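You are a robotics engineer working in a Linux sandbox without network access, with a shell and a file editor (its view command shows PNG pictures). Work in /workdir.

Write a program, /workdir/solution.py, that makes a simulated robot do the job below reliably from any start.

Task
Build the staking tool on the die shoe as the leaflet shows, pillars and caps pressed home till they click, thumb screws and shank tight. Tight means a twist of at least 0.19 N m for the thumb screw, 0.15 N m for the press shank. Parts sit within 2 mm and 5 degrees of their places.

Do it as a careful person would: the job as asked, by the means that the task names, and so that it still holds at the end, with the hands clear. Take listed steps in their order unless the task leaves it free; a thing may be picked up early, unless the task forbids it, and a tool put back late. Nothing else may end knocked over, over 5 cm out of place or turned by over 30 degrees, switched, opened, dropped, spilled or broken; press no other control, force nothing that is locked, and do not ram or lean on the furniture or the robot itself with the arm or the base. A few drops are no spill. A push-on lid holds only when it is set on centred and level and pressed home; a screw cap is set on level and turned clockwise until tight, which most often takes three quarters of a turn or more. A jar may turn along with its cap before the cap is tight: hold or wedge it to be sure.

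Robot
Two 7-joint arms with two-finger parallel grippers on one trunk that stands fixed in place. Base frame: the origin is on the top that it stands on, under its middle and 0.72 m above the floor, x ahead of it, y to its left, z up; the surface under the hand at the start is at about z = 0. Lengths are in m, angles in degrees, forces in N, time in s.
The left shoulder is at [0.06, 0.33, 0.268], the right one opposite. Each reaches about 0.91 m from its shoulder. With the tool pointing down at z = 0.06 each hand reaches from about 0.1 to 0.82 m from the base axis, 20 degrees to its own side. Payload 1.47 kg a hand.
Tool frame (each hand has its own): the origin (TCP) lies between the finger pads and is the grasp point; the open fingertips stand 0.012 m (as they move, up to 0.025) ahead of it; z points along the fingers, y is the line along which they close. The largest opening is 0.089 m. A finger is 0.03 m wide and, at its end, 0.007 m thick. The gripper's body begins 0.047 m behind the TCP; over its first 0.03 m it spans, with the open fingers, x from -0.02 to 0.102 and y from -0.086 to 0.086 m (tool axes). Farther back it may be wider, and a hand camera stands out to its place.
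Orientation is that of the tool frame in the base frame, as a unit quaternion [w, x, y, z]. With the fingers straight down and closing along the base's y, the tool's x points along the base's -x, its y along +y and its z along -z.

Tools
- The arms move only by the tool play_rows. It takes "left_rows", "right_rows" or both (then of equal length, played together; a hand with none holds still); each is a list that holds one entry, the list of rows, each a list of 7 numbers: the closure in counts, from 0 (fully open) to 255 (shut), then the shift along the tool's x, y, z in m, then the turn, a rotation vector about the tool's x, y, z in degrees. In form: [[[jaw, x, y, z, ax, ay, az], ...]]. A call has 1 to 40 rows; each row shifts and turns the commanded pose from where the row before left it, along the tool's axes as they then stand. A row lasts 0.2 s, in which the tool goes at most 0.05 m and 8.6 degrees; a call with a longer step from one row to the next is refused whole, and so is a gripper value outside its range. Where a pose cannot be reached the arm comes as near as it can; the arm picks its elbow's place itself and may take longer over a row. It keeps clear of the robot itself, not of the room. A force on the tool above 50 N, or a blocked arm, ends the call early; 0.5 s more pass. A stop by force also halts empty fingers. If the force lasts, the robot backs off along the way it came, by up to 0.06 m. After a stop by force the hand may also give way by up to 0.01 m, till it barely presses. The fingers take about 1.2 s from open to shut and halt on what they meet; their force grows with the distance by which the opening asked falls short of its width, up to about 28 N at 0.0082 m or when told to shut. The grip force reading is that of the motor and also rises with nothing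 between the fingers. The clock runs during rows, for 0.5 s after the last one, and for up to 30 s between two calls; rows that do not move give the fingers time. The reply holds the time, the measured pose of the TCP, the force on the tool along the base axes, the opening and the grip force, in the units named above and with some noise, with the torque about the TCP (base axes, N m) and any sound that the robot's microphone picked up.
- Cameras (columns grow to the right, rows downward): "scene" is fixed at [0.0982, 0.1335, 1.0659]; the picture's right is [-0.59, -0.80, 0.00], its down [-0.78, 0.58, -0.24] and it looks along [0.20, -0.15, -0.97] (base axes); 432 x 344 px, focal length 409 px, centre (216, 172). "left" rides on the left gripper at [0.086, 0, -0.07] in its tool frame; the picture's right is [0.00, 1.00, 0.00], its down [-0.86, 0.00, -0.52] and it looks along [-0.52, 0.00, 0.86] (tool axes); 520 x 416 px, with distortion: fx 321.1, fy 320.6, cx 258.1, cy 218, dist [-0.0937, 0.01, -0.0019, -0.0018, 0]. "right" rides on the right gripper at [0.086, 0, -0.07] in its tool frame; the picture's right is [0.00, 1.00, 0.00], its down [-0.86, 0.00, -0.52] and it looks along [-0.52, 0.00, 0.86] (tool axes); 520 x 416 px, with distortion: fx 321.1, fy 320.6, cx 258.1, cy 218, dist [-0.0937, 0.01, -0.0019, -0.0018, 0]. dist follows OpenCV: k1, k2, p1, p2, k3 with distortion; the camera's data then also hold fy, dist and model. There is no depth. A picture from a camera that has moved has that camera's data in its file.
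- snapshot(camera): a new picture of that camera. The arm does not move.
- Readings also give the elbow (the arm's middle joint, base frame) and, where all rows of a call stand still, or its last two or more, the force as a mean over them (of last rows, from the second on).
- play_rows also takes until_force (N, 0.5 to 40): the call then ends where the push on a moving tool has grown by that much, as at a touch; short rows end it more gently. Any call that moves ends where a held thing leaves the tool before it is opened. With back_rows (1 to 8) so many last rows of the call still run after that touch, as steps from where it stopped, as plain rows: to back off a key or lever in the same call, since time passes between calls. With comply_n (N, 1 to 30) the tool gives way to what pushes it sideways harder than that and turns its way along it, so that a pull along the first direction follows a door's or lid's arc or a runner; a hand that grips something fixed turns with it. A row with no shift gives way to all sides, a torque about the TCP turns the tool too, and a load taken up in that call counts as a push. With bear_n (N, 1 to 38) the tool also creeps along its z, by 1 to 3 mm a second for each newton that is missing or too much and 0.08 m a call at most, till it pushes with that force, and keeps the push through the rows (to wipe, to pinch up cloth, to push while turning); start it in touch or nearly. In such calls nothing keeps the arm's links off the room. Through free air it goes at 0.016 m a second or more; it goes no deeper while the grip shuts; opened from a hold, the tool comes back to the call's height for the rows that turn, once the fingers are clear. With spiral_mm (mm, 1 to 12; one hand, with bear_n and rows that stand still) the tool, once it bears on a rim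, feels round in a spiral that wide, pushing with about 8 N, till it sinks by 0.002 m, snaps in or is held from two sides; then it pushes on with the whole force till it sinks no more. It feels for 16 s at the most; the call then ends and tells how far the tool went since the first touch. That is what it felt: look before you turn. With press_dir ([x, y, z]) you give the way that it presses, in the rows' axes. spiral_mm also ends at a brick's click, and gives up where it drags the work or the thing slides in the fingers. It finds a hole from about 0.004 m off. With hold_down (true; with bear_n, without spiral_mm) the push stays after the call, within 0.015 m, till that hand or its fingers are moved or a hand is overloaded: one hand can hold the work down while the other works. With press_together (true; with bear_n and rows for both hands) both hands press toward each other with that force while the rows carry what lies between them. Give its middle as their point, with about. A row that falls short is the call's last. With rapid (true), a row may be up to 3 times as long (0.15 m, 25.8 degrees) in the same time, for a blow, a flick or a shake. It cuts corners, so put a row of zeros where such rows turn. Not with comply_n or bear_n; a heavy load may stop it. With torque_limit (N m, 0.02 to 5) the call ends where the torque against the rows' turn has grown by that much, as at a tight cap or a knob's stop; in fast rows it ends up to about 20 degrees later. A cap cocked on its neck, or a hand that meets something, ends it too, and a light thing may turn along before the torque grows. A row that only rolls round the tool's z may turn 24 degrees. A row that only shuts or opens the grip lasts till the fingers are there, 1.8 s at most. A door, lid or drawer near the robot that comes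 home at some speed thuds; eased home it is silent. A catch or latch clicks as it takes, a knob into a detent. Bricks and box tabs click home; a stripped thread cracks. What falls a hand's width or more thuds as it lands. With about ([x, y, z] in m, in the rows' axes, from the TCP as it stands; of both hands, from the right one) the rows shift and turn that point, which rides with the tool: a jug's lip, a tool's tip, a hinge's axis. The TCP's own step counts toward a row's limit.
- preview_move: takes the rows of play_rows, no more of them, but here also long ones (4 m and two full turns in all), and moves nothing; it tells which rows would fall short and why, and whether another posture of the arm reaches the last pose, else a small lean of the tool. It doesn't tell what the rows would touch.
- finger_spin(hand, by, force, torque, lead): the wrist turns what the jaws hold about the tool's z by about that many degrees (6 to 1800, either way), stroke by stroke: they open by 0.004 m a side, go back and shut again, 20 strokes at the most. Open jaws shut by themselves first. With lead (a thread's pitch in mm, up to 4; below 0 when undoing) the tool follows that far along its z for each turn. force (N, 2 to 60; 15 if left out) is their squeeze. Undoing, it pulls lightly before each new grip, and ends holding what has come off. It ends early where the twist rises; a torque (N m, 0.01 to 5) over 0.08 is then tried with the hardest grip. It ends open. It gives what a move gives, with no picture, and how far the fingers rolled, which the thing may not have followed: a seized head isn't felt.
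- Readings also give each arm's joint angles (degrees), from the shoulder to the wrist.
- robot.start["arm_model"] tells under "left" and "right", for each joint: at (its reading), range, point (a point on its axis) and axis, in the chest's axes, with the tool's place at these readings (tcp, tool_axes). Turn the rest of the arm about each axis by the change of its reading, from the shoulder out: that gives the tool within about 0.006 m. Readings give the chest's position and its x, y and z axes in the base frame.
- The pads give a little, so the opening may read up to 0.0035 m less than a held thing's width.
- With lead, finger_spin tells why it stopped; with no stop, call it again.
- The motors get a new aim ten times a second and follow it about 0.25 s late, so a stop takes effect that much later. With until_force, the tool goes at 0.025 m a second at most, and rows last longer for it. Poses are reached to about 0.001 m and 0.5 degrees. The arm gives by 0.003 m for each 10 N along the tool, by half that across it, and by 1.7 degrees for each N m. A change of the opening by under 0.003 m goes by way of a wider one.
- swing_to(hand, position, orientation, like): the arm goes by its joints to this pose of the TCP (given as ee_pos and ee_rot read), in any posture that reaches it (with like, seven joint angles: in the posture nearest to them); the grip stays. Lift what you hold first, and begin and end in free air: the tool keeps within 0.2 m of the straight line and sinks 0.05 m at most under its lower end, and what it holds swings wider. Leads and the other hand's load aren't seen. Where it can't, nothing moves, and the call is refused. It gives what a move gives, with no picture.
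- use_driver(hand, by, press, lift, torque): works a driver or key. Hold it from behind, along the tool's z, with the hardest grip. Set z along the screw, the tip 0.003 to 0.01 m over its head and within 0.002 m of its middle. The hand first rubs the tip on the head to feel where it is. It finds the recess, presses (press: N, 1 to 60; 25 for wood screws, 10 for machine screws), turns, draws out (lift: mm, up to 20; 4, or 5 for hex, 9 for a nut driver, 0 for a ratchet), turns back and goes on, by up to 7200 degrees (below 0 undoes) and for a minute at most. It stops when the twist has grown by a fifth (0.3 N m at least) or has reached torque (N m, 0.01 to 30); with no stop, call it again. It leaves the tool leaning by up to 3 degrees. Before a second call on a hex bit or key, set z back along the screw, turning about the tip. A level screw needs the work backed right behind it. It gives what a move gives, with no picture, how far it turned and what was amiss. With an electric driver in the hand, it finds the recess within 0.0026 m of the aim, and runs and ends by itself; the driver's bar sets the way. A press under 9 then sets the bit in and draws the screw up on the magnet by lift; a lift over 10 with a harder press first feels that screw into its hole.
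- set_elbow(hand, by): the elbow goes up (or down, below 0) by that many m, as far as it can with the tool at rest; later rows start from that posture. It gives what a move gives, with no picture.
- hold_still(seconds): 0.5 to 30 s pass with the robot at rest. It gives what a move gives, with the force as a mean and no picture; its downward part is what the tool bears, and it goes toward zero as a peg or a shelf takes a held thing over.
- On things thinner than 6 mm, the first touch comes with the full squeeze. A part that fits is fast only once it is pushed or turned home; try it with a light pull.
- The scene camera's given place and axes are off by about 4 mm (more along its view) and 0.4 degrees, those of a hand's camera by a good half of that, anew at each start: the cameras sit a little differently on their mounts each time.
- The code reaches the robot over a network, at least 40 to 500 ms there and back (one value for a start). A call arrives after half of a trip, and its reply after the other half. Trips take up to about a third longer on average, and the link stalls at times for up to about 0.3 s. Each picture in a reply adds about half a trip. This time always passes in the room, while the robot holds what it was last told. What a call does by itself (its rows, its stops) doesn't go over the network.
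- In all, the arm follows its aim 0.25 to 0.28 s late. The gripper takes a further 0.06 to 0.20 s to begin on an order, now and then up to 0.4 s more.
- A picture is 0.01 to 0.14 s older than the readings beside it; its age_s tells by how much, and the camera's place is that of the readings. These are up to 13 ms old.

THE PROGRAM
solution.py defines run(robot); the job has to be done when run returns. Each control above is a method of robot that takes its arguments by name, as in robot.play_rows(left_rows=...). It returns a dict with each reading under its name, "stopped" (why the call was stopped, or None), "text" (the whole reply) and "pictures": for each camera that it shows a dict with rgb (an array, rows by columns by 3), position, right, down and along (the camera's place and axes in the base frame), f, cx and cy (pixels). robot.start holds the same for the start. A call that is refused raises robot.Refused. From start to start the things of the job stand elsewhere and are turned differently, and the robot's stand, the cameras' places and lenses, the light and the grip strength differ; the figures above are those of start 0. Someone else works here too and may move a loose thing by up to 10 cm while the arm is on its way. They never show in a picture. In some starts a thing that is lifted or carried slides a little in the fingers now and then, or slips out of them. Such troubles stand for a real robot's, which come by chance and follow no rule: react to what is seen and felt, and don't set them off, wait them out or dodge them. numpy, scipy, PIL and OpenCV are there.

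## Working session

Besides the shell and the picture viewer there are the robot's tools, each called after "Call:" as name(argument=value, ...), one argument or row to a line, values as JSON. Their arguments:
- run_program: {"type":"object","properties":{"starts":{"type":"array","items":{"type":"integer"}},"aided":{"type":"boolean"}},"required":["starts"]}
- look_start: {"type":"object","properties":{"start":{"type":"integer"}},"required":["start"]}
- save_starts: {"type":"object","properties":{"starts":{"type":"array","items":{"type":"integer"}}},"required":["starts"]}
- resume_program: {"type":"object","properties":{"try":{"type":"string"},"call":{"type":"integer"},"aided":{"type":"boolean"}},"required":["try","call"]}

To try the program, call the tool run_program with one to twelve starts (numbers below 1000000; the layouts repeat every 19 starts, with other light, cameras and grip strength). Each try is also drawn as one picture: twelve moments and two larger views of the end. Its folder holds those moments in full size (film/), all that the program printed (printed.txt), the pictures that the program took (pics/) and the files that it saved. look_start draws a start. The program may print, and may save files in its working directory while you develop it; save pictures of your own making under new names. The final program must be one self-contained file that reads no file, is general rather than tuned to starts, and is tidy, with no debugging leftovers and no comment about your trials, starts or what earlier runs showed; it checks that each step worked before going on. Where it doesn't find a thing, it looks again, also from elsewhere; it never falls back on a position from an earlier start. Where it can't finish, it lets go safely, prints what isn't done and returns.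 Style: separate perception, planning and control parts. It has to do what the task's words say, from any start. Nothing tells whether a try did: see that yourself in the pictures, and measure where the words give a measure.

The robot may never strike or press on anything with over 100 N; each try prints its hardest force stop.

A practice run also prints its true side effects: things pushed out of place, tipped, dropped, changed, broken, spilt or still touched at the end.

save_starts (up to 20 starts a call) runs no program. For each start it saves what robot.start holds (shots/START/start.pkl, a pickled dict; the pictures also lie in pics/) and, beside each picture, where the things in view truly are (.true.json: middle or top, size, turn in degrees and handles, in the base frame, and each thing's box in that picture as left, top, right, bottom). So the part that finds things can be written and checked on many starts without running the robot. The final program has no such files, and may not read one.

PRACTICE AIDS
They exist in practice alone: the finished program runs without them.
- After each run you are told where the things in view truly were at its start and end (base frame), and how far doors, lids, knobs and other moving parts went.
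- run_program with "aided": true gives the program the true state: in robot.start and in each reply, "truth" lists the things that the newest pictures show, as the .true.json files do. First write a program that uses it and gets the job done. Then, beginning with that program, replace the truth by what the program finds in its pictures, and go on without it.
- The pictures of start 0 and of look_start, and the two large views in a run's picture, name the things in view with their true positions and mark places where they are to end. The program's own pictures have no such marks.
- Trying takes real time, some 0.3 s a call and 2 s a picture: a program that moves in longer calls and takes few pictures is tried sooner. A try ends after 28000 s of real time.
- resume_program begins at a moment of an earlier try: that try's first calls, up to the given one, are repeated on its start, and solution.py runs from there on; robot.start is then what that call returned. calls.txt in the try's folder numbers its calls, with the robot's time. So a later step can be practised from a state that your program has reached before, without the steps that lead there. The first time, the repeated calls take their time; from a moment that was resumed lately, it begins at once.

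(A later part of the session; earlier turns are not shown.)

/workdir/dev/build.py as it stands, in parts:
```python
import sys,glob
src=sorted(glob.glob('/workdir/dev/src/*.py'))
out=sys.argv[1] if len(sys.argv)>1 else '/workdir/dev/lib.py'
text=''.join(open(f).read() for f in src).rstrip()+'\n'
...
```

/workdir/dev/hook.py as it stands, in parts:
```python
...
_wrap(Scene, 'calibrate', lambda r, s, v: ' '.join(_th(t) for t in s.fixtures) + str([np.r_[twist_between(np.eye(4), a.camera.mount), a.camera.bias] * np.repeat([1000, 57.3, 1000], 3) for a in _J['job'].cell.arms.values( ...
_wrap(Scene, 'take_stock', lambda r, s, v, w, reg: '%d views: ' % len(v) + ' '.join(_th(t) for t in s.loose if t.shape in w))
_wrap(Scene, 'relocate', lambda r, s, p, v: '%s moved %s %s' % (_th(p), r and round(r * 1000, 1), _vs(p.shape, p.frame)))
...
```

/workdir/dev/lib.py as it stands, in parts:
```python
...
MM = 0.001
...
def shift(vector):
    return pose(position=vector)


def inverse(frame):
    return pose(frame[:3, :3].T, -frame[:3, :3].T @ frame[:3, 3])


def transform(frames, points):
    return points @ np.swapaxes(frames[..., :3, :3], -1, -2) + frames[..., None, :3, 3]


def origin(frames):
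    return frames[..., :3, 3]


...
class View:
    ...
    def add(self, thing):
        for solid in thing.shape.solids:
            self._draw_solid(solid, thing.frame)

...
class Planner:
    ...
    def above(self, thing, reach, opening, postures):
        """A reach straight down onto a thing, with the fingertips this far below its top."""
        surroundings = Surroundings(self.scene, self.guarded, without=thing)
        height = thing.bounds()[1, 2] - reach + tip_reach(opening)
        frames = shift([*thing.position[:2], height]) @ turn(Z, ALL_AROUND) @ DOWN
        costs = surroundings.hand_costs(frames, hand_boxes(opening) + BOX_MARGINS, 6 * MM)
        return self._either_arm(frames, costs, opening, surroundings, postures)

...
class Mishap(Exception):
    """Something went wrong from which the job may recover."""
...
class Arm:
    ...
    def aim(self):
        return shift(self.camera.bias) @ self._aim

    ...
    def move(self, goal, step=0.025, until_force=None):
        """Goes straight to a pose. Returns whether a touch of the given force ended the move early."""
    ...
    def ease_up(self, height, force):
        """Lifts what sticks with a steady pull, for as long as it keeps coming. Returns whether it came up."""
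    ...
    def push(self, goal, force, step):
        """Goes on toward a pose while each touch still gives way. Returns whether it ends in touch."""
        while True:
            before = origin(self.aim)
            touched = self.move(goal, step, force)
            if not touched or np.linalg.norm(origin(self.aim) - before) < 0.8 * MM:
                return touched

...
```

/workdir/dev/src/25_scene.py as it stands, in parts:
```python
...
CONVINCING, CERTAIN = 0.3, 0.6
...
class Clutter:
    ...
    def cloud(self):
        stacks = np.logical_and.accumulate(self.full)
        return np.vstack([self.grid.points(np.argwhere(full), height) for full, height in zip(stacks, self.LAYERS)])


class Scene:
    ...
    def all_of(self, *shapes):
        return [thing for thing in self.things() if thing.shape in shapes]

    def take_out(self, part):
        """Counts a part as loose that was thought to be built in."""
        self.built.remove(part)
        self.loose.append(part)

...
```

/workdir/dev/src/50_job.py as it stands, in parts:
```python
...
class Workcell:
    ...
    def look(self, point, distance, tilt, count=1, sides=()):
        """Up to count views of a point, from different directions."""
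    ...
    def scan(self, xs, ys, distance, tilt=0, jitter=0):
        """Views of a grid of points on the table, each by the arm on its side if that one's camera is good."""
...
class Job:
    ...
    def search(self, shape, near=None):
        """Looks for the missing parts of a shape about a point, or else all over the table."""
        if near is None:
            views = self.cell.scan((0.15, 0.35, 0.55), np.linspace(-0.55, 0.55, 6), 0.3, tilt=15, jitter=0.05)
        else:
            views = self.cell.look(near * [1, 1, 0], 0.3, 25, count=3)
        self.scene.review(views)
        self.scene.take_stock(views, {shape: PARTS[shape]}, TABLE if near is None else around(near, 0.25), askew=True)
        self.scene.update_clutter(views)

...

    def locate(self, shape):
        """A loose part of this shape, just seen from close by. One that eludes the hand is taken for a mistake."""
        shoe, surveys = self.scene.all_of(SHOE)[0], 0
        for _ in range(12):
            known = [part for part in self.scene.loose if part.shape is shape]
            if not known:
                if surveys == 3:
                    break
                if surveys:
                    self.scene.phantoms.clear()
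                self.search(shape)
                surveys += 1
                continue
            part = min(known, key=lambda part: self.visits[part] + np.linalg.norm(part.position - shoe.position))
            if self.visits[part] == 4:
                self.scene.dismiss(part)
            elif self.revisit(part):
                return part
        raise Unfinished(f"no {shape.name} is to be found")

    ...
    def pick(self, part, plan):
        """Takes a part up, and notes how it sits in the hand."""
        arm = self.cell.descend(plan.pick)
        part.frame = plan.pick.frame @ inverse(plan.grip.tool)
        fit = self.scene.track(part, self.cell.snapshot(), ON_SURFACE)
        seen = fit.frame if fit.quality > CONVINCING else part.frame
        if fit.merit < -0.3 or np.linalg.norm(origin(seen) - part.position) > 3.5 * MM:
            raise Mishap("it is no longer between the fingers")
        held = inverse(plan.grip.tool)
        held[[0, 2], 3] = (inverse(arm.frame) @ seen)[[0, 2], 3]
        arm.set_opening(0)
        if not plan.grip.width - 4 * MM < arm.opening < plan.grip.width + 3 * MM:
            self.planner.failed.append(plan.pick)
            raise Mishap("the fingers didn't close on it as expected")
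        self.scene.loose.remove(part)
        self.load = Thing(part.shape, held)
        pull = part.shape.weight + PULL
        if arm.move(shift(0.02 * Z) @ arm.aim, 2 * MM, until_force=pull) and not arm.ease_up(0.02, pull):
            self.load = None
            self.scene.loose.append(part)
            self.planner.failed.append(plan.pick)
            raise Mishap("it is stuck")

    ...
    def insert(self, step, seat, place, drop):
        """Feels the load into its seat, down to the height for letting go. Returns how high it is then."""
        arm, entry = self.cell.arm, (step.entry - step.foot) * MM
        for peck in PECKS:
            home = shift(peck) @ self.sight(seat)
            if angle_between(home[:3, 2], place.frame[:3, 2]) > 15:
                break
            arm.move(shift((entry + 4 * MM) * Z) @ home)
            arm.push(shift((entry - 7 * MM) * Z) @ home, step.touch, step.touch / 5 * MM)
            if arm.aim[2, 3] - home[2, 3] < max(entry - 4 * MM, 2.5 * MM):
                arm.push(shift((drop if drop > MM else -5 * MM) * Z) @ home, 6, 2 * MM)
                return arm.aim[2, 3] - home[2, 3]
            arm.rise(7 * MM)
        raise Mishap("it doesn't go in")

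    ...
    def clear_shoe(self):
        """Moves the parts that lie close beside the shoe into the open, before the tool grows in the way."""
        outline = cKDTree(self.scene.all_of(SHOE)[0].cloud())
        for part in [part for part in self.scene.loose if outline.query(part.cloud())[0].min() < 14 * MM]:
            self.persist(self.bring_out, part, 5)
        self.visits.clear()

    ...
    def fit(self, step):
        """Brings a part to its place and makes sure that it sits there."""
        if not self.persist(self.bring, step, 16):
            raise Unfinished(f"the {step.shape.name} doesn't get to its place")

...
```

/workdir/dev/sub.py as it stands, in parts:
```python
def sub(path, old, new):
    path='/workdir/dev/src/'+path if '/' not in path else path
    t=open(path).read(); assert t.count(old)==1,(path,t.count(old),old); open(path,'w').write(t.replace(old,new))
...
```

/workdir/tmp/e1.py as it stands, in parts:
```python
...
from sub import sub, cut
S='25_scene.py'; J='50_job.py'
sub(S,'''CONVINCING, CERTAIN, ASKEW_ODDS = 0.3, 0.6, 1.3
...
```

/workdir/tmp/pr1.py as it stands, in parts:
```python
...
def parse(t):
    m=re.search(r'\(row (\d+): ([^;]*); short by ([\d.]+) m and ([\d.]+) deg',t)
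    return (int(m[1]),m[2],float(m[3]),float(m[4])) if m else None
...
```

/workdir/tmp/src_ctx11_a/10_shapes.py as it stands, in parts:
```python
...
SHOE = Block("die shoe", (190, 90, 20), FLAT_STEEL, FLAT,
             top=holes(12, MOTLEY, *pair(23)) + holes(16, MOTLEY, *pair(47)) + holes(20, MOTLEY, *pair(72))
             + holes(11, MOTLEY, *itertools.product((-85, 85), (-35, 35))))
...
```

```bash
cd /workdir; export OMP_NUM_THREADS=1 OPENBLAS_NUM_THREADS=1; cat > tmp/e3.py <<'EOF'
import sys; sys.path.insert(0,'/workdir/dev')
from sub import sub, cut
J='50_job.py'; S='25_scene.py'
sub(J,'''            views = self.cell.scan((0.15, 0.35, 0.55), np.linspace(-0.55, 0.55, 6), 0.3, tilt=15, jitter=0.05)
''','''            views = self.cell.scan((0.15, 0.35, 0.55), np.linspace(-0.55, 0.55, 6), 0.3, tilt=15, jitter=0.05)
            views += self.cell.look(self.scene.all_of(SHOE)[0].position, 0.25, 30, count=3)
''')
sub(J,'''        shoe, surveys = self.scene.all_of(SHOE)[0], 0
        for _ in range(12):
''','''        surveys = 0
        for _ in range(12):
''')
sub(J,'''            part = min(known, key=lambda part: self.visits[part] + np.linalg.norm(part.position - shoe.position))
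''','''            part = min(known, key=self.turn_of)
''')
sub(J,'''    def locate(self, shape):
''','''    def turn_of(self, part):
        """Parts that are in the way on the shoe come first, then the least tried, then the nearest."""
        gap = self.scene.gap_to_shoe(part)
        return gap > 4 * MM, self.visits[part], gap

    def locate(self, shape):
''')
sub(J,'''        outline = cKDTree(self.scene.all_of(SHOE)[0].cloud())
        for part in [part for part in self.scene.loose if outline.query(part.cloud())[0].min() < 14 * MM]:
''','''        for part in [part for part in self.scene.loose if self.scene.gap_to_shoe(part) < 14 * MM]:
''')
sub(S,'''    def take_out(self, part):
''','''    def gap_to_shoe(self, part):
        """How far a part is from the die shoe, seen from above."""
        shoe = self.all_of(SHOE)[0]
        beyond = np.abs(transform(inverse(shoe.frame), part.cloud())) - SHOE.size / 2
        return np.linalg.norm(beyond[:, :2].clip(0), axis=1).min()

    def take_out(self, part):
''')
sub(J,'''        seen = fit.frame if fit.quality > CONVINCING else part.frame
        if fit.merit < -0.3 or np.linalg.norm(origin(seen) - part.position) > 3.5 * MM:
            raise Mishap("it is no longer between the fingers")
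''','''        seen = fit.frame if fit.quality > CONVINCING else part.frame
        if fit.merit < -0.3 or np.linalg.norm(origin(seen) - part.position) > 3.5 * MM:
            part.frame = seen
            raise Mishap("it is no longer between the fingers")
''')
sub(J,'''        if arm.move(shift(0.02 * Z) @ arm.aim, 2 * MM, until_force=pull) and not arm.ease_up(0.02, pull):
            self.load = None
''','''        if arm.move(shift(0.02 * Z) @ arm.aim, 2 * MM, until_force=pull):
            if arm.ease_up(0.02, pull):
                raise Mishap("it came free only with a long pull, and needs a new grip")
            self.load = None
''')
sub(J,'''                arm.push(shift((drop if drop > MM else -5 * MM) * Z) @ home, 6, 2 * MM)
                return arm.aim[2, 3] - home[2, 3]
''','''                arm.push(shift((drop if drop > MM else -5 * MM) * Z) @ home, 6, 2 * MM)
                if arm.aim[2, 3] - home[2, 3] < max(entry - 6 * MM, 4 * MM):
                    return arm.aim[2, 3] - home[2, 3]
''')
EOF
python tmp/e3.py; sed -i 's/lambda r, s, v, w, reg:/lambda r, s, v, w, reg, askew=0:/' dev/hook.py; python dev/build.py; grep -n "SHOE = \|^class Shape\|self.size\b" dev/src/10_shapes.py; sed -n '/^SHOE = /,/^[A-Z]* = /p' dev/src/10_shapes.py; grep -c "pick opening" runs/040*/out.txt; python - <<'EOF'
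import glob,re
# picks that took many calls (ease_up)
for f in sorted(glob.glob('/workdir/runs/0*/out.txt')):
    run=f.split('/')[3]
    if int(run[:3])<27: continue
    L=open(f).read().split('\n')
    for a,b in zip(L,L[1:]):
        if 'pick opening' in b and (m:=re.match(r'\[(\d+) ',a)):
            n=int(re.match(r'\[(\d+) ',b)[1])-int(m[1])
            if n>3: print(run,n,a[a.index(']')+1:].split()[:2])
EOF
```

```text
36:class Shape:
56:        self.size = np.ptp(self.corners, axis=0)
66:        ends = np.degrees(np.arcsin(np.minimum(1.2 * LEDGE / self.size, 0.67)))
266:SHOE = Block("die shoe", (190, 90, 20), FLAT_STEEL, FLAT,
SHOE = Block("die shoe", (190, 90, 20), FLAT_STEEL, FLAT,
             top=holes(12, MOTLEY, *pair(23)) + holes(16, MOTLEY, *pair(47)) + holes(20, MOTLEY, *pair(72))
             + holes(11, MOTLEY, *itertools.product((-85, 85), (-35, 35))))
RACK = Block("rack", (225, 160, 20), WOOD, [np.eye(4), turn(Z, 180)],
runs/040_start137/out.txt:22
runs/040_start171/out.txt:21
runs/040_start173/out.txt:12
runs/040_start177/out.txt:22
runs/040_start183/out.txt:22
runs/040_start188/out.txt:9
027_start17 174 ['track', 'post']
029_start17 174 ['track', 'post']
040_start188 168 ['track', 'post']
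```

```bash
cd /workdir; cat dev/src/30_plan.py
```

```text
# ==================================================================================================
# Planning: grips
# ==================================================================================================

PAD_FRICTION = 12.0
ALL_AROUND = np.arange(0, 360, 15)
ROLLS = np.add.outer([0, 180], [0, -5, 5, -10, 10, -18, 18, -30, 30]).ravel()

# Where a part is to go: its frame, the turns about the vertical that are as good, the height of the
# surface around it, from how far above it may be let go, and whether it has to be held along its axis.
Berth = namedtuple("Berth", "frame yaws deck leeway axial")

# A way to hold a part: the tool in the part's frame, the part's width there, which of its twin frames
# it takes in the berth, how far above that the fingers are clear of the deck, and the length in touch.
Grip = namedtuple("Grip", "cost tool width twin drop extent")


def shortage(value, enough):
    """A cost that is 0 while the value is enough, and 1 where it is down to nothing."""
    return np.maximum(1 - value / enough, 0) ** 2


def pinch_frames(part):
    """The part's frame, spun in each way that leaves it alike and its y axis about level. Most level first."""
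    if isinstance(part.shape, Block):
        frames = part.frame @ part.shape.twins[:2]
    else:
        level = np.degrees(np.arctan2(part.frame[2, 1], part.frame[2, 0])) if abs(part.axis[2]) < 0.9999 else 0
        frames = part.frame @ turn(Z, level + (ALL_AROUND if abs(part.axis[2]) > 0.9 else ROLLS))
    return frames[np.abs(frames[:, 2, 1]) < 0.55]


def grips_at_lean(shape, lying, berth, lean):
    """Grips with the tool turned this far from the part's axis, for the part lying in the given frame."""
    turned = turn(Y, lean) @ DOWN
    twin = min(shape.twins, key=lambda twin: (berth.frame @ twin @ turned)[2, 2].round(3))
    stands = np.array([lying, berth.frame @ twin])
    leans = np.degrees(np.arccos(np.clip(-(stands @ turned)[:, 2, 2], -1, 1)))
    if leans.max() > 95 or (berth.axial and leans[1] > 1):
        return []
    axes = turned[np.ix_([0, 2], [0, 2])]
    flank, halves = shape.flank[:, :2] @ axes, shape.flank[:, 2]
    offsets = [0] if berth.axial else np.arange(-30, 31, 2) * MM
    depths = np.arange(max(flank[:, 1].min(), -45 * MM), min(flank[:, 1].max(), 20 * MM) + 8 * MM, 0.7 * MM)
    tips = np.array(list(itertools.product(offsets, depths)))
    corners = np.array([[tips[:, 0] + side * 15 * MM, 0 * tips[:, 0], tips[:, 1]] for side in (-1, 1)]).swapaxes(1, 2)
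    floors = lying[2, 3] - shape.depth_below(lying), berth.deck
    spare = [transform(stand @ turned, corners)[..., 2].min(axis=0) - floor for stand, floor in zip(stands, floors)]
    drops = np.maximum(2.5 * MM - spare[1], 0)
    keep = (spare[0] > 0.4 * MM) & (drops <= berth.leeway + MM)
    tips, spare, drops = tips[keep], spare[0][keep], np.minimum(drops[keep], berth.leeway)

    behind = tips[:, 1:] - flank[:, 1]
    inside = np.minimum(PAD_HALF_WIDTH - np.abs(flank[:, 0] - tips[:, :1]), np.minimum(behind, PAD_LENGTH - behind))
    widest = ((inside > -2 * MM) * halves).max(axis=1, initial=0)
    touch = (inside > 0) & (halves > widest[:, None] - 0.6 * MM)
    shares = touch / np.maximum(touch.sum(axis=1, keepdims=True), 1)
    centres, bite = shares @ flank, (inside * touch).max(axis=1, initial=0)
    extent = np.sqrt(12 * np.maximum(shares @ (flank ** 2).sum(axis=1) - (centres ** 2).sum(axis=1), 1e-12))
    levels = (stands @ turned)[:, 2, [2, 0]] * [1, -1]
    lever = np.abs((shape.balance @ axes - centres) @ levels.T).max(axis=1)
    strain = shape.weight * lever / (PAD_FRICTION * extent / 4)
    costs = (((leans / 50) ** 2).sum() + 0.7 * (leans[1] > 1) + 4 * shortage(extent, 14 * MM) + 3 * shortage(bite, 10 * MM) + 4 * strain ** 2
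             + 0.5 * ((centres[:, 0] - tips[:, 0]) / PAD_HALF_WIDTH) ** 2 + 0.4 * shortage(spare, 4 * MM)
             + drops / 0.02 + 0.4 * (drops > 0) + (tips[:, 1] - flank[:, 1].min()) / 0.1)
    costs[(extent < 4 * MM) | (bite < 1.5 * MM) | (strain > 0.8)] = np.inf
    order = np.argsort(costs)[:np.isfinite(costs).sum()]
    order = order[np.unique(np.round(tips[order] / (8 * MM, 5 * MM)), axis=0, return_index=True)[1]]
    return [Grip(costs[k], turned @ shift([tips[k, 0], 0, tips[k, 1] - tip_reach(2 * widest[k])]), 2 * widest[k],
                 twin, drops[k], extent[k]) for k in order]


def blindness(shape, berth, grip):
    """A cost for a part that swivels easily in a grip, and would do so along the camera's line of sight."""
    eye = origin(berth.frame @ grip.twin @ grip.tool @ CAMERA_IN_TOOL)
    steepness = unit(eye - origin(berth.frame) + shape.size[2] / 2 * Z)[2] ** 2
    return 0.1 * shape.size[2] / grip.extent * (1 - steepness) / (steepness + 0.1)


def grips(shape, lying, berth):
    """The grips that suit both where a part lies and its berth, best first."""
    found = [grip for lean in range(-180, 180, 15) for grip in grips_at_lean(shape, lying, berth, lean)]
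    if abs(lying[2, 2]) < 0.99:
        found += [grip._replace(tool=grip.tool @ turn(Z, 180)) for grip in found]
    if berth.deck:
        found = [grip._replace(cost=grip.cost + blindness(shape, berth, grip)) for grip in found]
    return (grip for grip in sorted(found, key=lambda grip: grip.cost)
            if gaps(grip.tool[None], hand_boxes(grip.width)[3:], shape.cloud)[0] > 5 * MM)


# ==================================================================================================
# Planning: poses and paths
# ==================================================================================================

FAR = 0.03
BOX_MARGINS = np.array([0, 1, 2, 5, 5, 5, 6, 6])[:, None, None] * np.array([[-MM], [MM]])
FINGER_GAPS = {7 * MM: 0, 4 * MM: 0.5, 2 * MM: 1.5}
HAND_HEIGHT, LOAD_HEIGHT = 0.11, 0.075
BLIND_HEIGHT, BLIND_REACH = 0.32, 0.56
AWKWARD = 4

# A parked arm points outward, with its upper arm twisted so that the shoulder's bulge does so too.
PARKED, READY = np.radians([(-160, 22, 100, 84, -22, 86, -76), (0, -23, 0, 125, 0, 78, -30)])

STROKES = np.vstack([ring(length, 0, len(ALL_AROUND)) for length in (0.05, 0.1, 0.15)])
SHOVING_TURNS = np.array([turn(X, roll) @ turn(Y, pitch) @ turn(Z, yaw) @ DOWN for roll, pitch, yaw
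                          in itertools.product((0, -25, 25, -40, 40), (0, -15, 15, -30, 30), (0, 180))])
SHUT_FINGERS = np.vstack([Solid(corners).cloud(5 * MM) for corners in hand_corners(hand_boxes(0)[:3])])

Reach = namedtuple("Reach", "cost side frame posture opening")
Transfer = namedtuple("Transfer", "cost pick place grip drop")


def gaps(frames, boxes, points):
    """For each frame, how far the points stay from the boxes and their mirror images, up to FAR."""
    extremes = transform(frames, hand_corners(boxes).reshape(-1, 3)).reshape(-1, 3)
    points = points[((points > extremes.min(axis=0) - FAR) & (points < extremes.max(axis=0) + FAR)).all(axis=1)]
    x, y, z = np.moveaxis(np.float32((points - origin(frames)[:, None]) @ frames[:, :3, :3]), 2, 0).copy()
    y = np.abs(y)
    least = np.full(len(frames), FAR)
    for (x0, y0, z0), (x1, y1, z1) in np.float32(boxes):
        beyond = functools.reduce(np.maximum, (x0 - x, x - x1, y0 - y, y - y1, z0 - z, z - z1))
        least = np.minimum(least, beyond.min(axis=1, initial=FAR))
    return least


def lowest(frames, boxes):
    return transform(frames, hand_corners(boxes).reshape(-1, 3))[..., 2].min(axis=-1)


def worst_past_start(costs):
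    """The highest of the costs along a path, which may begin in a spot that is too tight."""
    tight = np.isfinite(costs[:8]).argmax()
    return costs[tight:].max() + 0.2 * tight


def shoving_frames(points, stroke):
    """Frames from which the flat of the shut fingers, led along the stroke, catches these points; and their costs."""
    lane = shift(points.mean(axis=0)) @ turn(Z, np.degrees(np.arctan2(-stroke[0], stroke[1])))
    points, fingers = transform(inverse(lane), points), transform(SHOVING_TURNS, SHUT_FINGERS)
    heights = points[:, 2].min() + 2 * MM - fingers[..., 2].min(axis=1)
    fronts = np.where(fingers[..., 2] + heights[:, None] < points[:, 2].max(), fingers[..., 1], -1).max(axis=1)
    starts = np.c_[-tip_reach(0) * SHOVING_TURNS[:, 0, 2], points[:, 1].min() - 4 * MM - fronts, heights]
    offsets = np.arange(-30, 31, 2)[:, None] * MM
    frames = shift(starts + offsets[..., None] * X) @ SHOVING_TURNS
    rear = points[points[:, 1] < points[:, 1].min() + max(8 * MM, np.ptp(points[:, 1]) / 4)]
    local, way = (rear - origin(frames)[..., None, :]) @ frames[..., :3, :3], frames[..., 1:2, :3]
    met = local - way * (local[..., 1:2] / way[..., 1:2] - 7 * MM / np.abs(way[..., 1:2]))
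    bites = np.minimum(PAD_HALF_WIDTH - np.abs(met[..., 0]), tip_reach(0) - met[..., 2]).max(axis=-1)
    costs = 6 * shortage(bites, 8 * MM) + np.abs(offsets) / 0.015 + 2 * (1 + SHOVING_TURNS[:, 2, 2])
    return lane @ frames[bites > 1.5 * MM], costs[bites > 1.5 * MM]


class Surroundings:
    """What there is to keep clear of: firm things, loose parts, clutter, the table and the wall."""

    def __init__(self, scene, trunk, without=None):
        def cloud(things):
            return np.vstack([np.zeros((0, 3))] + [thing.cloud() for thing in things if thing is not without])

        self.firm = np.vstack([trunk, cloud(scene.fixtures + scene.built)])
        self.loose, self.clutter = cloud(scene.loose), scene.clutter.cloud()
        if without is not None:
            self.clutter = self.clutter[cKDTree(without.cloud()).query(self.clutter)[0] > 6 * MM]
        self.tree = cKDTree(np.vstack([self.firm[self.firm[:, 2] < COLUMN_HEIGHT], self.loose]))
        self.wall = next((leaflet.bounds()[1, 0] for leaflet in scene.all_of(LEAFLET)), BLIND_REACH)

    def points(self):
        return np.vstack([self.firm, self.loose, self.clutter])

    def hand_costs(self, frames, boxes, enough):
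        """The cost of having the hand at each frame, which is nil where it has enough room."""
        corners = transform(frames, hand_corners(boxes).reshape(-1, 3))
        costs = np.full(len(frames), np.inf)
        inside = np.flatnonzero((corners[..., 2] > 0.2 * MM).all(axis=1) & (corners[..., 0] < self.wall).all(axis=1))
        if len(inside):
            firm, loose, clutter = (gaps(frames[inside], boxes, points) for points in (self.firm, self.loose, self.clutter))
            costs[inside] = (2 * shortage(firm, enough) + 3 * shortage(loose, enough) + 2 * shortage(clutter, enough)
                             + np.where(firm < 0.3 * MM, np.inf, 0) + 4 * (loose < 0))
        return costs


class Planner:
    """Chooses arms, poses and paths. handicaps are the costs of relying on each arm's camera."""

    def __init__(self, chains, handicaps, scene):
        self.chains, self.handicaps, self.scene = chains, handicaps, scene
        shoulders = [chain.shoulder for chain in chains.values()]
        self.trunk, self.guarded = (np.vstack([solid.cloud(7 * MM) for solid in columns(shoulders) + MAST_SOLIDS])
                                    for columns in (column_solids, guard_solids))
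        self.parks, self.readies = ({side: Reach(0, side, chain.forward(posture)[0], posture, FULL_OPENING)
                                     for side, chain in chains.items()} for posture in (PARKED, READY))
        self.other_arms = {side: cKDTree(self._parked_axis(other)) for side, other in itertools.permutations(chains)}
        self.failed = []

    def _parked_axis(self, side):
        """Points along the middle of a parked arm, from the table on."""
        spine = self.chains[side].spine(self.parks[side].posture)
        return np.linspace(np.vstack([spine[0] * [1, 1, 0], spine[:-1]]), spine, 12).reshape(-1, 3)

    def _arm_costs(self, side, postures, surroundings):
        """The cost of each posture for coming near a joint's limit, full stretch, the robot itself or the room."""
        chain, other = self.chains[side], self.other_arms[side]
        slack = np.degrees(np.minimum(postures - chain.limits[:, 0], chain.limits[:, 1] - postures))
        spine, tools = chain.spine(postures), chain.forward(postures)[0]
        eye = origin(tools @ CAMERA_IN_TOOL)
        points = np.linspace(spine[:, :-1], spine[:, 1:], 7)
        upper_arm, points = points[:, :, 0], points[:, :, 1:]
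        distances = [surroundings.tree.query(points, distance_upper_bound=0.12)[0], points[..., 2], surroundings.wall - points[..., 0]]
        room = np.min([(np.min(distances, axis=(0, 1)) - chain.LINK_RADII[1:]).min(axis=1),
                       (other.query(points)[0].min(axis=0) - [0.17, 0.145, 0.14]).min(axis=1),
                       other.query(eye)[0] - 0.125, np.linalg.norm(upper_arm - eye, axis=2).min(axis=0) - 0.11], axis=0)
        costs = (2 * shortage(slack, 25).sum(axis=1) + shortage(np.abs(postures[:, 5]), 0.35) + 3 * shortage(room, 0.05)
                 + 4 * shortage(postures[:, 3] - chain.STRAIGHT_ELBOW, 0.8) + 4 * shortage(chain.FOLDED_ELBOW - postures[:, 3], 0.35)
                 + 0.05 * (postures[:, [2, 4, 6]] ** 2).sum(axis=1) + 0.3 * np.maximum(postures[:, 1], 0) ** 2)
        return np.where((slack.min(axis=1) < 3) | (room < 3 * MM), np.inf, costs)

    def _best_reach(self, side, frames, costs, openings, surroundings, start=None):
        """The cheapest of these frames for an arm, with its way from a start posture counted, if any."""
        keep = np.argsort(costs)[:min(np.isfinite(costs).sum(), 48)]
        if not len(keep):
            return Reach(np.inf, side, None, None, None)
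        chain = self.chains[side]
        postures, solved = chain.solve(frames[keep], chain.upright(frames[keep]))
        frames, costs = frames[keep], costs[keep] + np.where(solved, self._arm_costs(side, postures, surroundings), np.inf)
        if start is not None:
            costs += 0.15 * np.abs(postures - start).max(axis=1)
        for failed in self.failed:
            if failed.side == side:
                alike = np.abs(frames - failed.frame)[:, :3] < [0.3, 0.3, 0.3, 0.03]
                costs += 3 * alike.all(axis=(1, 2)) + alike[..., 3].all(axis=1)
        best = costs.argmin()
        return Reach(costs[best], side, frames[best], postures[best], openings[keep[best]])

    @staticmethod
    def _finger_costs(frames, width, surroundings):
        """The cost of standing at each frame with the fingers open about this width, and that opening."""
        costs, openings = np.full(len(frames), np.inf), np.zeros(len(frames))
        for gap, penalty in FINGER_GAPS.items():
            if costs.min() > penalty + 0.3:
                boxes = hand_boxes(width + 2 * gap) + BOX_MARGINS
                boxes[0, 0, 1], boxes[0, 1, 2] = width / 2, tip_reach(width)
                trial = penalty + surroundings.hand_costs(frames, boxes, 6 * MM)
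                costs, openings = np.minimum(trial, costs), np.where(trial < costs, width + 2 * gap, openings)
        return costs, openings

    def _places(self, berth, grip, width, surroundings):
        """The tool's frames for letting go in the berth, their costs and openings, and their heights above it."""
        drops = np.unique(np.minimum(grip.drop + np.array([0, 5, 10]) * MM, berth.leeway))
        yaws, drops = np.array(list(itertools.product(berth.yaws, drops))).T
        frames = shift(origin(berth.frame) + np.outer(drops, Z)) @ turn(Z, yaws) @ pose(berth.frame[:3, :3]) @ grip.twin @ grip.tool
        costs, openings = self._finger_costs(frames, width, surroundings)
        return frames, costs + (drops - grip.drop) / 0.01, openings

    def transfer(self, part, berth, active):
        """The best way to take a part to a berth, or None. The arm that is active is slightly preferred."""
        surroundings, pinches = Surroundings(self.scene, self.guarded, without=part), pinch_frames(part)
        best = Transfer(np.inf, None, None, None, None)
        for grip in itertools.islice(grips(part.shape, pinches[0], berth), 200) if len(pinches) else ():
            if grip.cost + 0.8 > best.cost:
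                break
            self.scene.keep_alive()
            picks = pinches @ grip.tool
            costs, openings = self._finger_costs(picks, part.shape.size[1], surroundings)
            costs += 4 * picks[:, 2, 1] ** 2
            if grip.cost + costs.min() + 0.3 > best.cost or np.isinf(costs.min()):
                continue
            places = self._places(berth, grip, part.shape.size[1], surroundings)
            for side in self.chains:
                pick = self._best_reach(side, picks, costs, openings, surroundings)
                if grip.cost + pick.cost + places[1].min() < best.cost:
                    place = self._best_reach(side, *places, surroundings, start=pick.posture)
                    cost = grip.cost + pick.cost + place.cost + self.handicaps[side] + 0.2 * (side != active)
                    if cost < best.cost and self.route(pick, place, Thing(part.shape, inverse(grip.tool))):
                        drop = (place.frame @ inverse(grip.tool))[2, 3] - berth.frame[2, 3]
                        best = Transfer(cost, pick, place, grip, drop)
        return best if best.pick else None

    def free_berths(self, shape, rest, near):
        """Berths on the open mat for a shape at this rest, the roomiest and nearest first."""
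        obstacles, grid = Surroundings(self.scene, self.guarded).points(), Grid([(0.24, -0.5), (0.48, 0.5)], 0.02)
        spots = grid.points(np.argwhere(np.ones(grid.size)), 0)
        room = cKDTree(obstacles[:, :2]).query(spots[:, :2])[0]
        costs = 6 * shortage(room, 0.08 + shape.size[0] / 2) + np.linalg.norm(spots[:, :2] - near[:2], axis=1)
        for _ in range(3):
            spot = spots[costs.argmin()]
            costs[np.linalg.norm(spots - spot, axis=1) < 0.1] = np.inf
            yield Berth(shift(spot + shape.depth_below(rest) * Z) @ rest, ALL_AROUND, 0, 10 * MM, False)

    def restaging(self, part, active):
        """A transfer of a part to the open mat, upright unless that is much harder, or None."""
        ranked = []
        for number, rest in enumerate(part.shape.staging_rests()):
            berths = itertools.islice(self.free_berths(part.shape, rest, part.position), 2)
            if plan := next(filter(None, (self.transfer(part, berth, active) for berth in berths)), None):
                ranked.append((plan.cost + 6 * number, plan))
        return min(ranked, key=lambda pair: pair[0])[1] if ranked else None

    def shove(self, part, postures):
        """A reach beside a part, and the stroke from there by which shut fingers push it into the open; or None."""
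        surroundings, points = Surroundings(self.scene, self.guarded, without=part), part.cloud()
        obstacles = Surroundings(self.scene, self.trunk, without=part).points()
        tree = cKDTree(obstacles[obstacles[:, 2] > points[:, 2].min() + 2 * MM])
        strokes, core = STROKES @ self.scene.all_of(SHOE)[0].frame[:3, :3].T, (points[::4] + part.position) / 2
        passing = tree.query(core + np.multiply.outer(np.linspace(0.1, 1, 12), strokes)[:, :, None])[0].min(axis=(0, 2))
        room = tree.query(part.position + strokes + np.outer([0, 0.07], Z)[:, None])[0]
        ranks = (0.5 * shortage(passing, 0.01) + 2 * shortage(room, 0.1).sum(axis=0) + 2 * np.linalg.norm(strokes, axis=1)
                 + 6 * shortage(part.position[0] + strokes[:, 0], 0.2))
        ranks[passing < min(3 * MM, tree.query(core)[0].min() - MM)] = np.inf
        boxes, best, least = hand_boxes(0) + BOX_MARGINS, None, np.inf
        for rank, stroke in sorted(zip(ranks, strokes), key=lambda pair: pair[0]):
            if rank + 0.5 >= least:
                break
            self.scene.keep_alive()
            frames, costs = shoving_frames(points, stroke)
            crowding = np.zeros(len(costs))
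            for share in (0, 1, 0.3, 0.6):
                keep = costs + crowding < min(2 * AWKWARD, least - rank)
                frames, costs = frames[keep], costs[keep]
                crowding = np.maximum(crowding[keep], surroundings.hand_costs(shift(share * stroke) @ frames, boxes, 4 * MM))
            reach = self._either_arm(frames, costs + crowding, 0, surroundings, postures)
            if reach and rank + reach.cost < least:
                best, least = (reach, stroke), rank + reach.cost
        return best

    def put_down(self, load, side, near):
        """A reach for letting go of the load on the open mat, upright if the grip allows, or None."""
        surroundings, width = Surroundings(self.scene, self.guarded), np.ptp(load.bounds()[:, 1])
        for rest in load.shape.staging_rests():
            for berth, twin in itertools.product(self.free_berths(load.shape, rest, near), load.shape.twins):
                grip = Grip(0, inverse(load.frame), None, twin, 0, None)
                reach = self._best_reach(side, *self._places(berth, grip, width, surroundings), surroundings)
                if np.isfinite(reach.cost):
                    return reach
        return None

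    def above(self, thing, reach, opening, postures):
        """A reach straight down onto a thing, with the fingertips this far below its top."""
        surroundings = Surroundings(self.scene, self.guarded, without=thing)
        height = thing.bounds()[1, 2] - reach + tip_reach(opening)
        frames = shift([*thing.position[:2], height]) @ turn(Z, ALL_AROUND) @ DOWN
        costs = surroundings.hand_costs(frames, hand_boxes(opening) + BOX_MARGINS, 6 * MM)
        return self._either_arm(frames, costs, opening, surroundings, postures)

    def _either_arm(self, frames, costs, opening, surroundings, postures, to_look=False):
        reaches = [self._best_reach(side, frames, costs, np.full(len(frames), opening), surroundings, posture)
                   for side, posture in postures.items()]
        best = min(reaches, key=lambda reach: reach.cost + to_look * self.handicaps[reach.side])
        return best if np.isfinite(best.cost) else None

    def view(self, point, distance, tilt, postures, seen_from=()):
        """A reach from which a camera looks at a point, about this far from the vertical, or None.

        postures holds the arms that may be used. Directions from which it was seen already are avoided.
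        """
        surroundings = Surroundings(self.scene, self.guarded)
        yaws, leans, distances = np.array(list(itertools.product(
            ALL_AROUND[::2], (-15, 0, 15, 31, 46), (distance, distance + 0.07)))).T
        cameras = shift(point) @ turn(Z, yaws) @ turn(Y, -leans) @ DOWN @ pose(CAMERA_IN_TOOL[:3, :3]) @ shift(np.outer(-distances, Z))
        frames, sights = cameras @ inverse(CAMERA_IN_TOOL), -cameras[:, :3, 2]
        boxes = hand_boxes(FULL_OPENING) + BOX_MARGINS
        rays = point + np.multiply.outer(np.arange(0.04, distance, 0.008), sights)
        hidden = (surroundings.tree.query(rays, distance_upper_bound=0.012)[0] < 0.012).any(axis=0)
        costs = (((np.degrees(np.arccos(sights[:, 2].clip(-1, 1))) - tilt) / 20) ** 2 + 12 * (distances - distance) + 3 * hidden
                 + sum(3 * shortage(np.linalg.norm(sights - unit(eye - point), axis=1), 0.9) for eye in seen_from))
        costs[lowest(frames, boxes) < HAND_HEIGHT - 0.01] = np.inf
        costs += surroundings.hand_costs(frames, boxes, 0.02)
        return self._either_arm(frames, costs, FULL_OPENING, surroundings, postures, to_look=True)

    def route(self, start, goal, load=None):
        """Reaches through which to swing from above one pose to above another, or None.

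        load is the thing in the hand, placed in the tool's frame.
        """
        surroundings = Surroundings(self.scene, self.guarded)
        direct = self._leg(start, goal, load, surroundings)
        if direct:
            return direct
        out = self._leg(start, self.readies[start.side]._replace(opening=min(start.opening, goal.opening)), load, surroundings)
        onward = out and self._leg(out[-1], goal, load, surroundings)
        return onward and out + onward

    def escape(self, start, goal, load):
        """A route for an arm that is hemmed in, or None. It leaves the first swing, high up, to the robot."""
        onward = self.route(self.readies[start.side]._replace(opening=start.opening), goal, load)
        return onward and [start._replace(frame=shift(max(0.25 - start.frame[2, 3], 0) * Z) @ start.frame), *onward]

    def _leg(self, start, goal, load, surroundings):
        """The best way that keeps close to a straight swing by the joints."""
        chain = self.chains[start.side]
        boxes = hand_boxes(min(start.opening, goal.opening)) + BOX_MARGINS
        floor = BLIND_HEIGHT if not self.scene.fixtures else LOAD_HEIGHT if load else HAND_HEIGHT
        if load:
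            boxes = np.concatenate([boxes, [load.bounds()]])
        hops = np.ceil((np.abs(goal.posture - start.posture) / np.radians([50] * 6 + [130])).max())
        best, least = None, np.inf
        for rise, tuck in sorted(itertools.product(np.arange(0, 0.26, 0.025), (0, 0.08, 0.16)), key=sum):
            if 8 * (rise + tuck) >= least:
                break
            keys = np.linspace(start.posture, goal.posture, 1 + int(max(hops, 3 if tuck else 1)))
            frames = chain.forward(keys)[0]
            frames[0], frames[-1] = start.frame, goal.frame
            frames[1:-1, :2, 3] -= tuck * unit(frames[1:-1, :2, 3] - chain.shoulder[:2])
            frames[:, 2, 3] += np.maximum(floor + rise - lowest(frames, boxes), 0)
            keys, solved = chain.solve(frames, keys)
            path = np.concatenate([np.linspace(a, b, 2 + int(np.abs(b - a).max() / 0.05)) for a, b in zip(keys, keys[1:])])
            tools = chain.forward(path)[0]
            if not solved.all() or lowest(tools, boxes).min() < floor - 0.015:
                continue
            cost = (8 * (rise + tuck) + 4 * worst_past_start(surroundings.hand_costs(tools, boxes, 0.018))
                    + 0.3 * worst_past_start(self._arm_costs(start.side, path, surroundings)))
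            if cost < least:
                best, least = [goal._replace(frame=frame, posture=key) for frame, key in zip(frames, keys)], cost
        return best
```

```bash
cd /workdir; sed -n 1,40p dev/src/00_head.py; awk 'length>120{print FILENAME": "FNR": "$0}' dev/src/{00,10,15,20,25,40,50}*; python -m pyflakes dev/lib.py 2>&1 | head; python - <<'EOF'
import ast,re,collections
src=open('/workdir/dev/lib.py').read(); tree=ast.parse(src)
words=collections.Counter(re.findall(r'[A-Za-z_]\w*',re.sub(r'"""[\s\S]*?"""','',src)))
names=set()
for n in ast.walk(tree):
    if isinstance(n,(ast.FunctionDef,ast.ClassDef)): names.add(n.name)
    if isinstance(n,ast.Name) and isinstance(n.ctx,ast.Store): names.add(n.id)
    if isinstance(n,ast.Attribute) and isinstance(n.ctx,ast.Store): names.add(n.attr)
    if isinstance(n,ast.arg): names.add(n.arg)
    if isinstance(n,ast.alias): names.add((n.asname or n.name))
print('used once:',[n for n in names if words[n]<2])
for f in ast.walk(tree):
    if isinstance(f,ast.FunctionDef):
        loads={n.id for n in ast.walk(f) if isinstance(n,ast.Name) and isinstance(n.ctx,ast.Load)}
        st={n.id for n in ast.walk(f) if isinstance(n,ast.Name) and isinstance(n.ctx,ast.Store)}|{a.arg for a in f.args.args}
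        if st-loads-{'_','self'}: print(f.name,st-loads-{'_','self'})
EOF
grep -n "#" dev/lib.py | grep -v "# ====\|# ----" | head -40
```

```text
"""Builds the staking tool on the die shoe.

Perception fits models of the parts to the pictures of the two hand cameras. Planning picks
grasps, views and paths that keep the arms clear. Control carries them out under force guards.
The job runs through the leaflet's steps and checks each before the next.

Poses are 4x4 matrices in the base frame. Lengths are in metres and angles in degrees, but the
catalogue of shapes is written in millimetres.
"""
import contextlib
import functools
import itertools
import time
from collections import Counter, namedtuple
from dataclasses import dataclass

import cv2
import numpy as np
from scipy.spatial import ConvexHull, cKDTree
from scipy.spatial.transform import Rotation

cv2.setNumThreads(1)

# ==================================================================================================
# Geometry
# ==================================================================================================

MM = 0.001
X, Y, Z = np.eye(3)


def unit(vectors):
    return vectors / np.maximum(np.linalg.norm(vectors, axis=-1, keepdims=True), 1e-12)


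def pose(rotation=np.eye(3), position=np.zeros(3)):
    """The pose, or stack of poses, with this rotation and position."""
    rotation, position = np.asarray(rotation), np.asarray(position)
    result = np.zeros(np.broadcast_shapes(rotation.shape[:-2], position.shape[:-1]) + (4, 4))
    result[..., :3, :3], result[..., :3, 3], result[..., 3, 3] = rotation, position, 1
dev/src/10_shapes.py: 62:         return [np.eye(4)] * bool(np.ptp(foot[:, 0]) > 4 * MM) + [rest for rest in self.rests if abs(rest[2, 0]) > 0.9][:1]
dev/src/10_shapes.py: 180:                     skin += [(centre + spot, normal, np.pi * r * r / 2, tint) for spot in ring(r * 0.83 if r > 5 * MM else r / 3, 0, 6)]
dev/src/15_body.py: 49:     return column_solids(shoulders, ELBOW_HEIGHT) + [cylinder(shoulder + 0.016 * X, 0.07, 0.09) for shoulder in shoulders]
dev/src/20_vision.py: 398:     return shift(grid.points(np.transpose(peaks), 0)) @ turn(Z, yaws[scores[:, *peaks].argmax(axis=0)]) @ laid, best[peaks]
dev/src/25_scene.py: 198:     turns = [np.r_[np.cross(axis, lever), axis] for axis in (0.5 * closing, 0.5 * across * isinstance(load.shape, Turned))]
dev/src/50_job.py: 115:         return View(picture, self.arm.camera, self.trunk + [solid for arm in self.arms.values() for solid in arm.solids()])
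dev/src/50_job.py: 121:             reach = self.planner.view(point, distance, tilt, self.postures(*sides), [origin(view.frame) for view in views])
dev/src/50_job.py: 343:         distances = {other: np.linalg.norm(other.position - part.position) for other in self.scene.loose if other is not part}
python3.13: No module named pyflakes
used once: []
sweep {'score'}
yaws {'rest'}
yaws {'rest'}
25:# Geometry
102:# Perception: the shapes of the things
404:# The robot's own shape
453:# The foot and the bracket of the mast between the columns.
519:# Perception: cameras and pictures
526:# Ranges of red/green, blue/green and green relative to the mat, in a picture balanced on the mat.
527:# Where an overexposed camera clips green, that counts as GLARE, and the colours come out paler.
723:# Perception: fitting shapes to pictures
983:# Perception: what is on the table
1182:# Planning: grips
1189:# Where a part is to go: its frame, the turns about the vertical that are as good, the height of the
1190:# surface around it, from how far above it may be let go, and whether it has to be held along its axis.
1193:# A way to hold a part: the tool in the part's frame, the part's width there, which of its twin frames
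1194:# it takes in the berth, how far above that the fingers are clear of the deck, and the length in touch.
1272:# Planning: poses and paths
1282:# A parked arm points outward, with its upper arm twisted so that the shoulder's bulge does so too.
1599:# Control
1762:# The job
```

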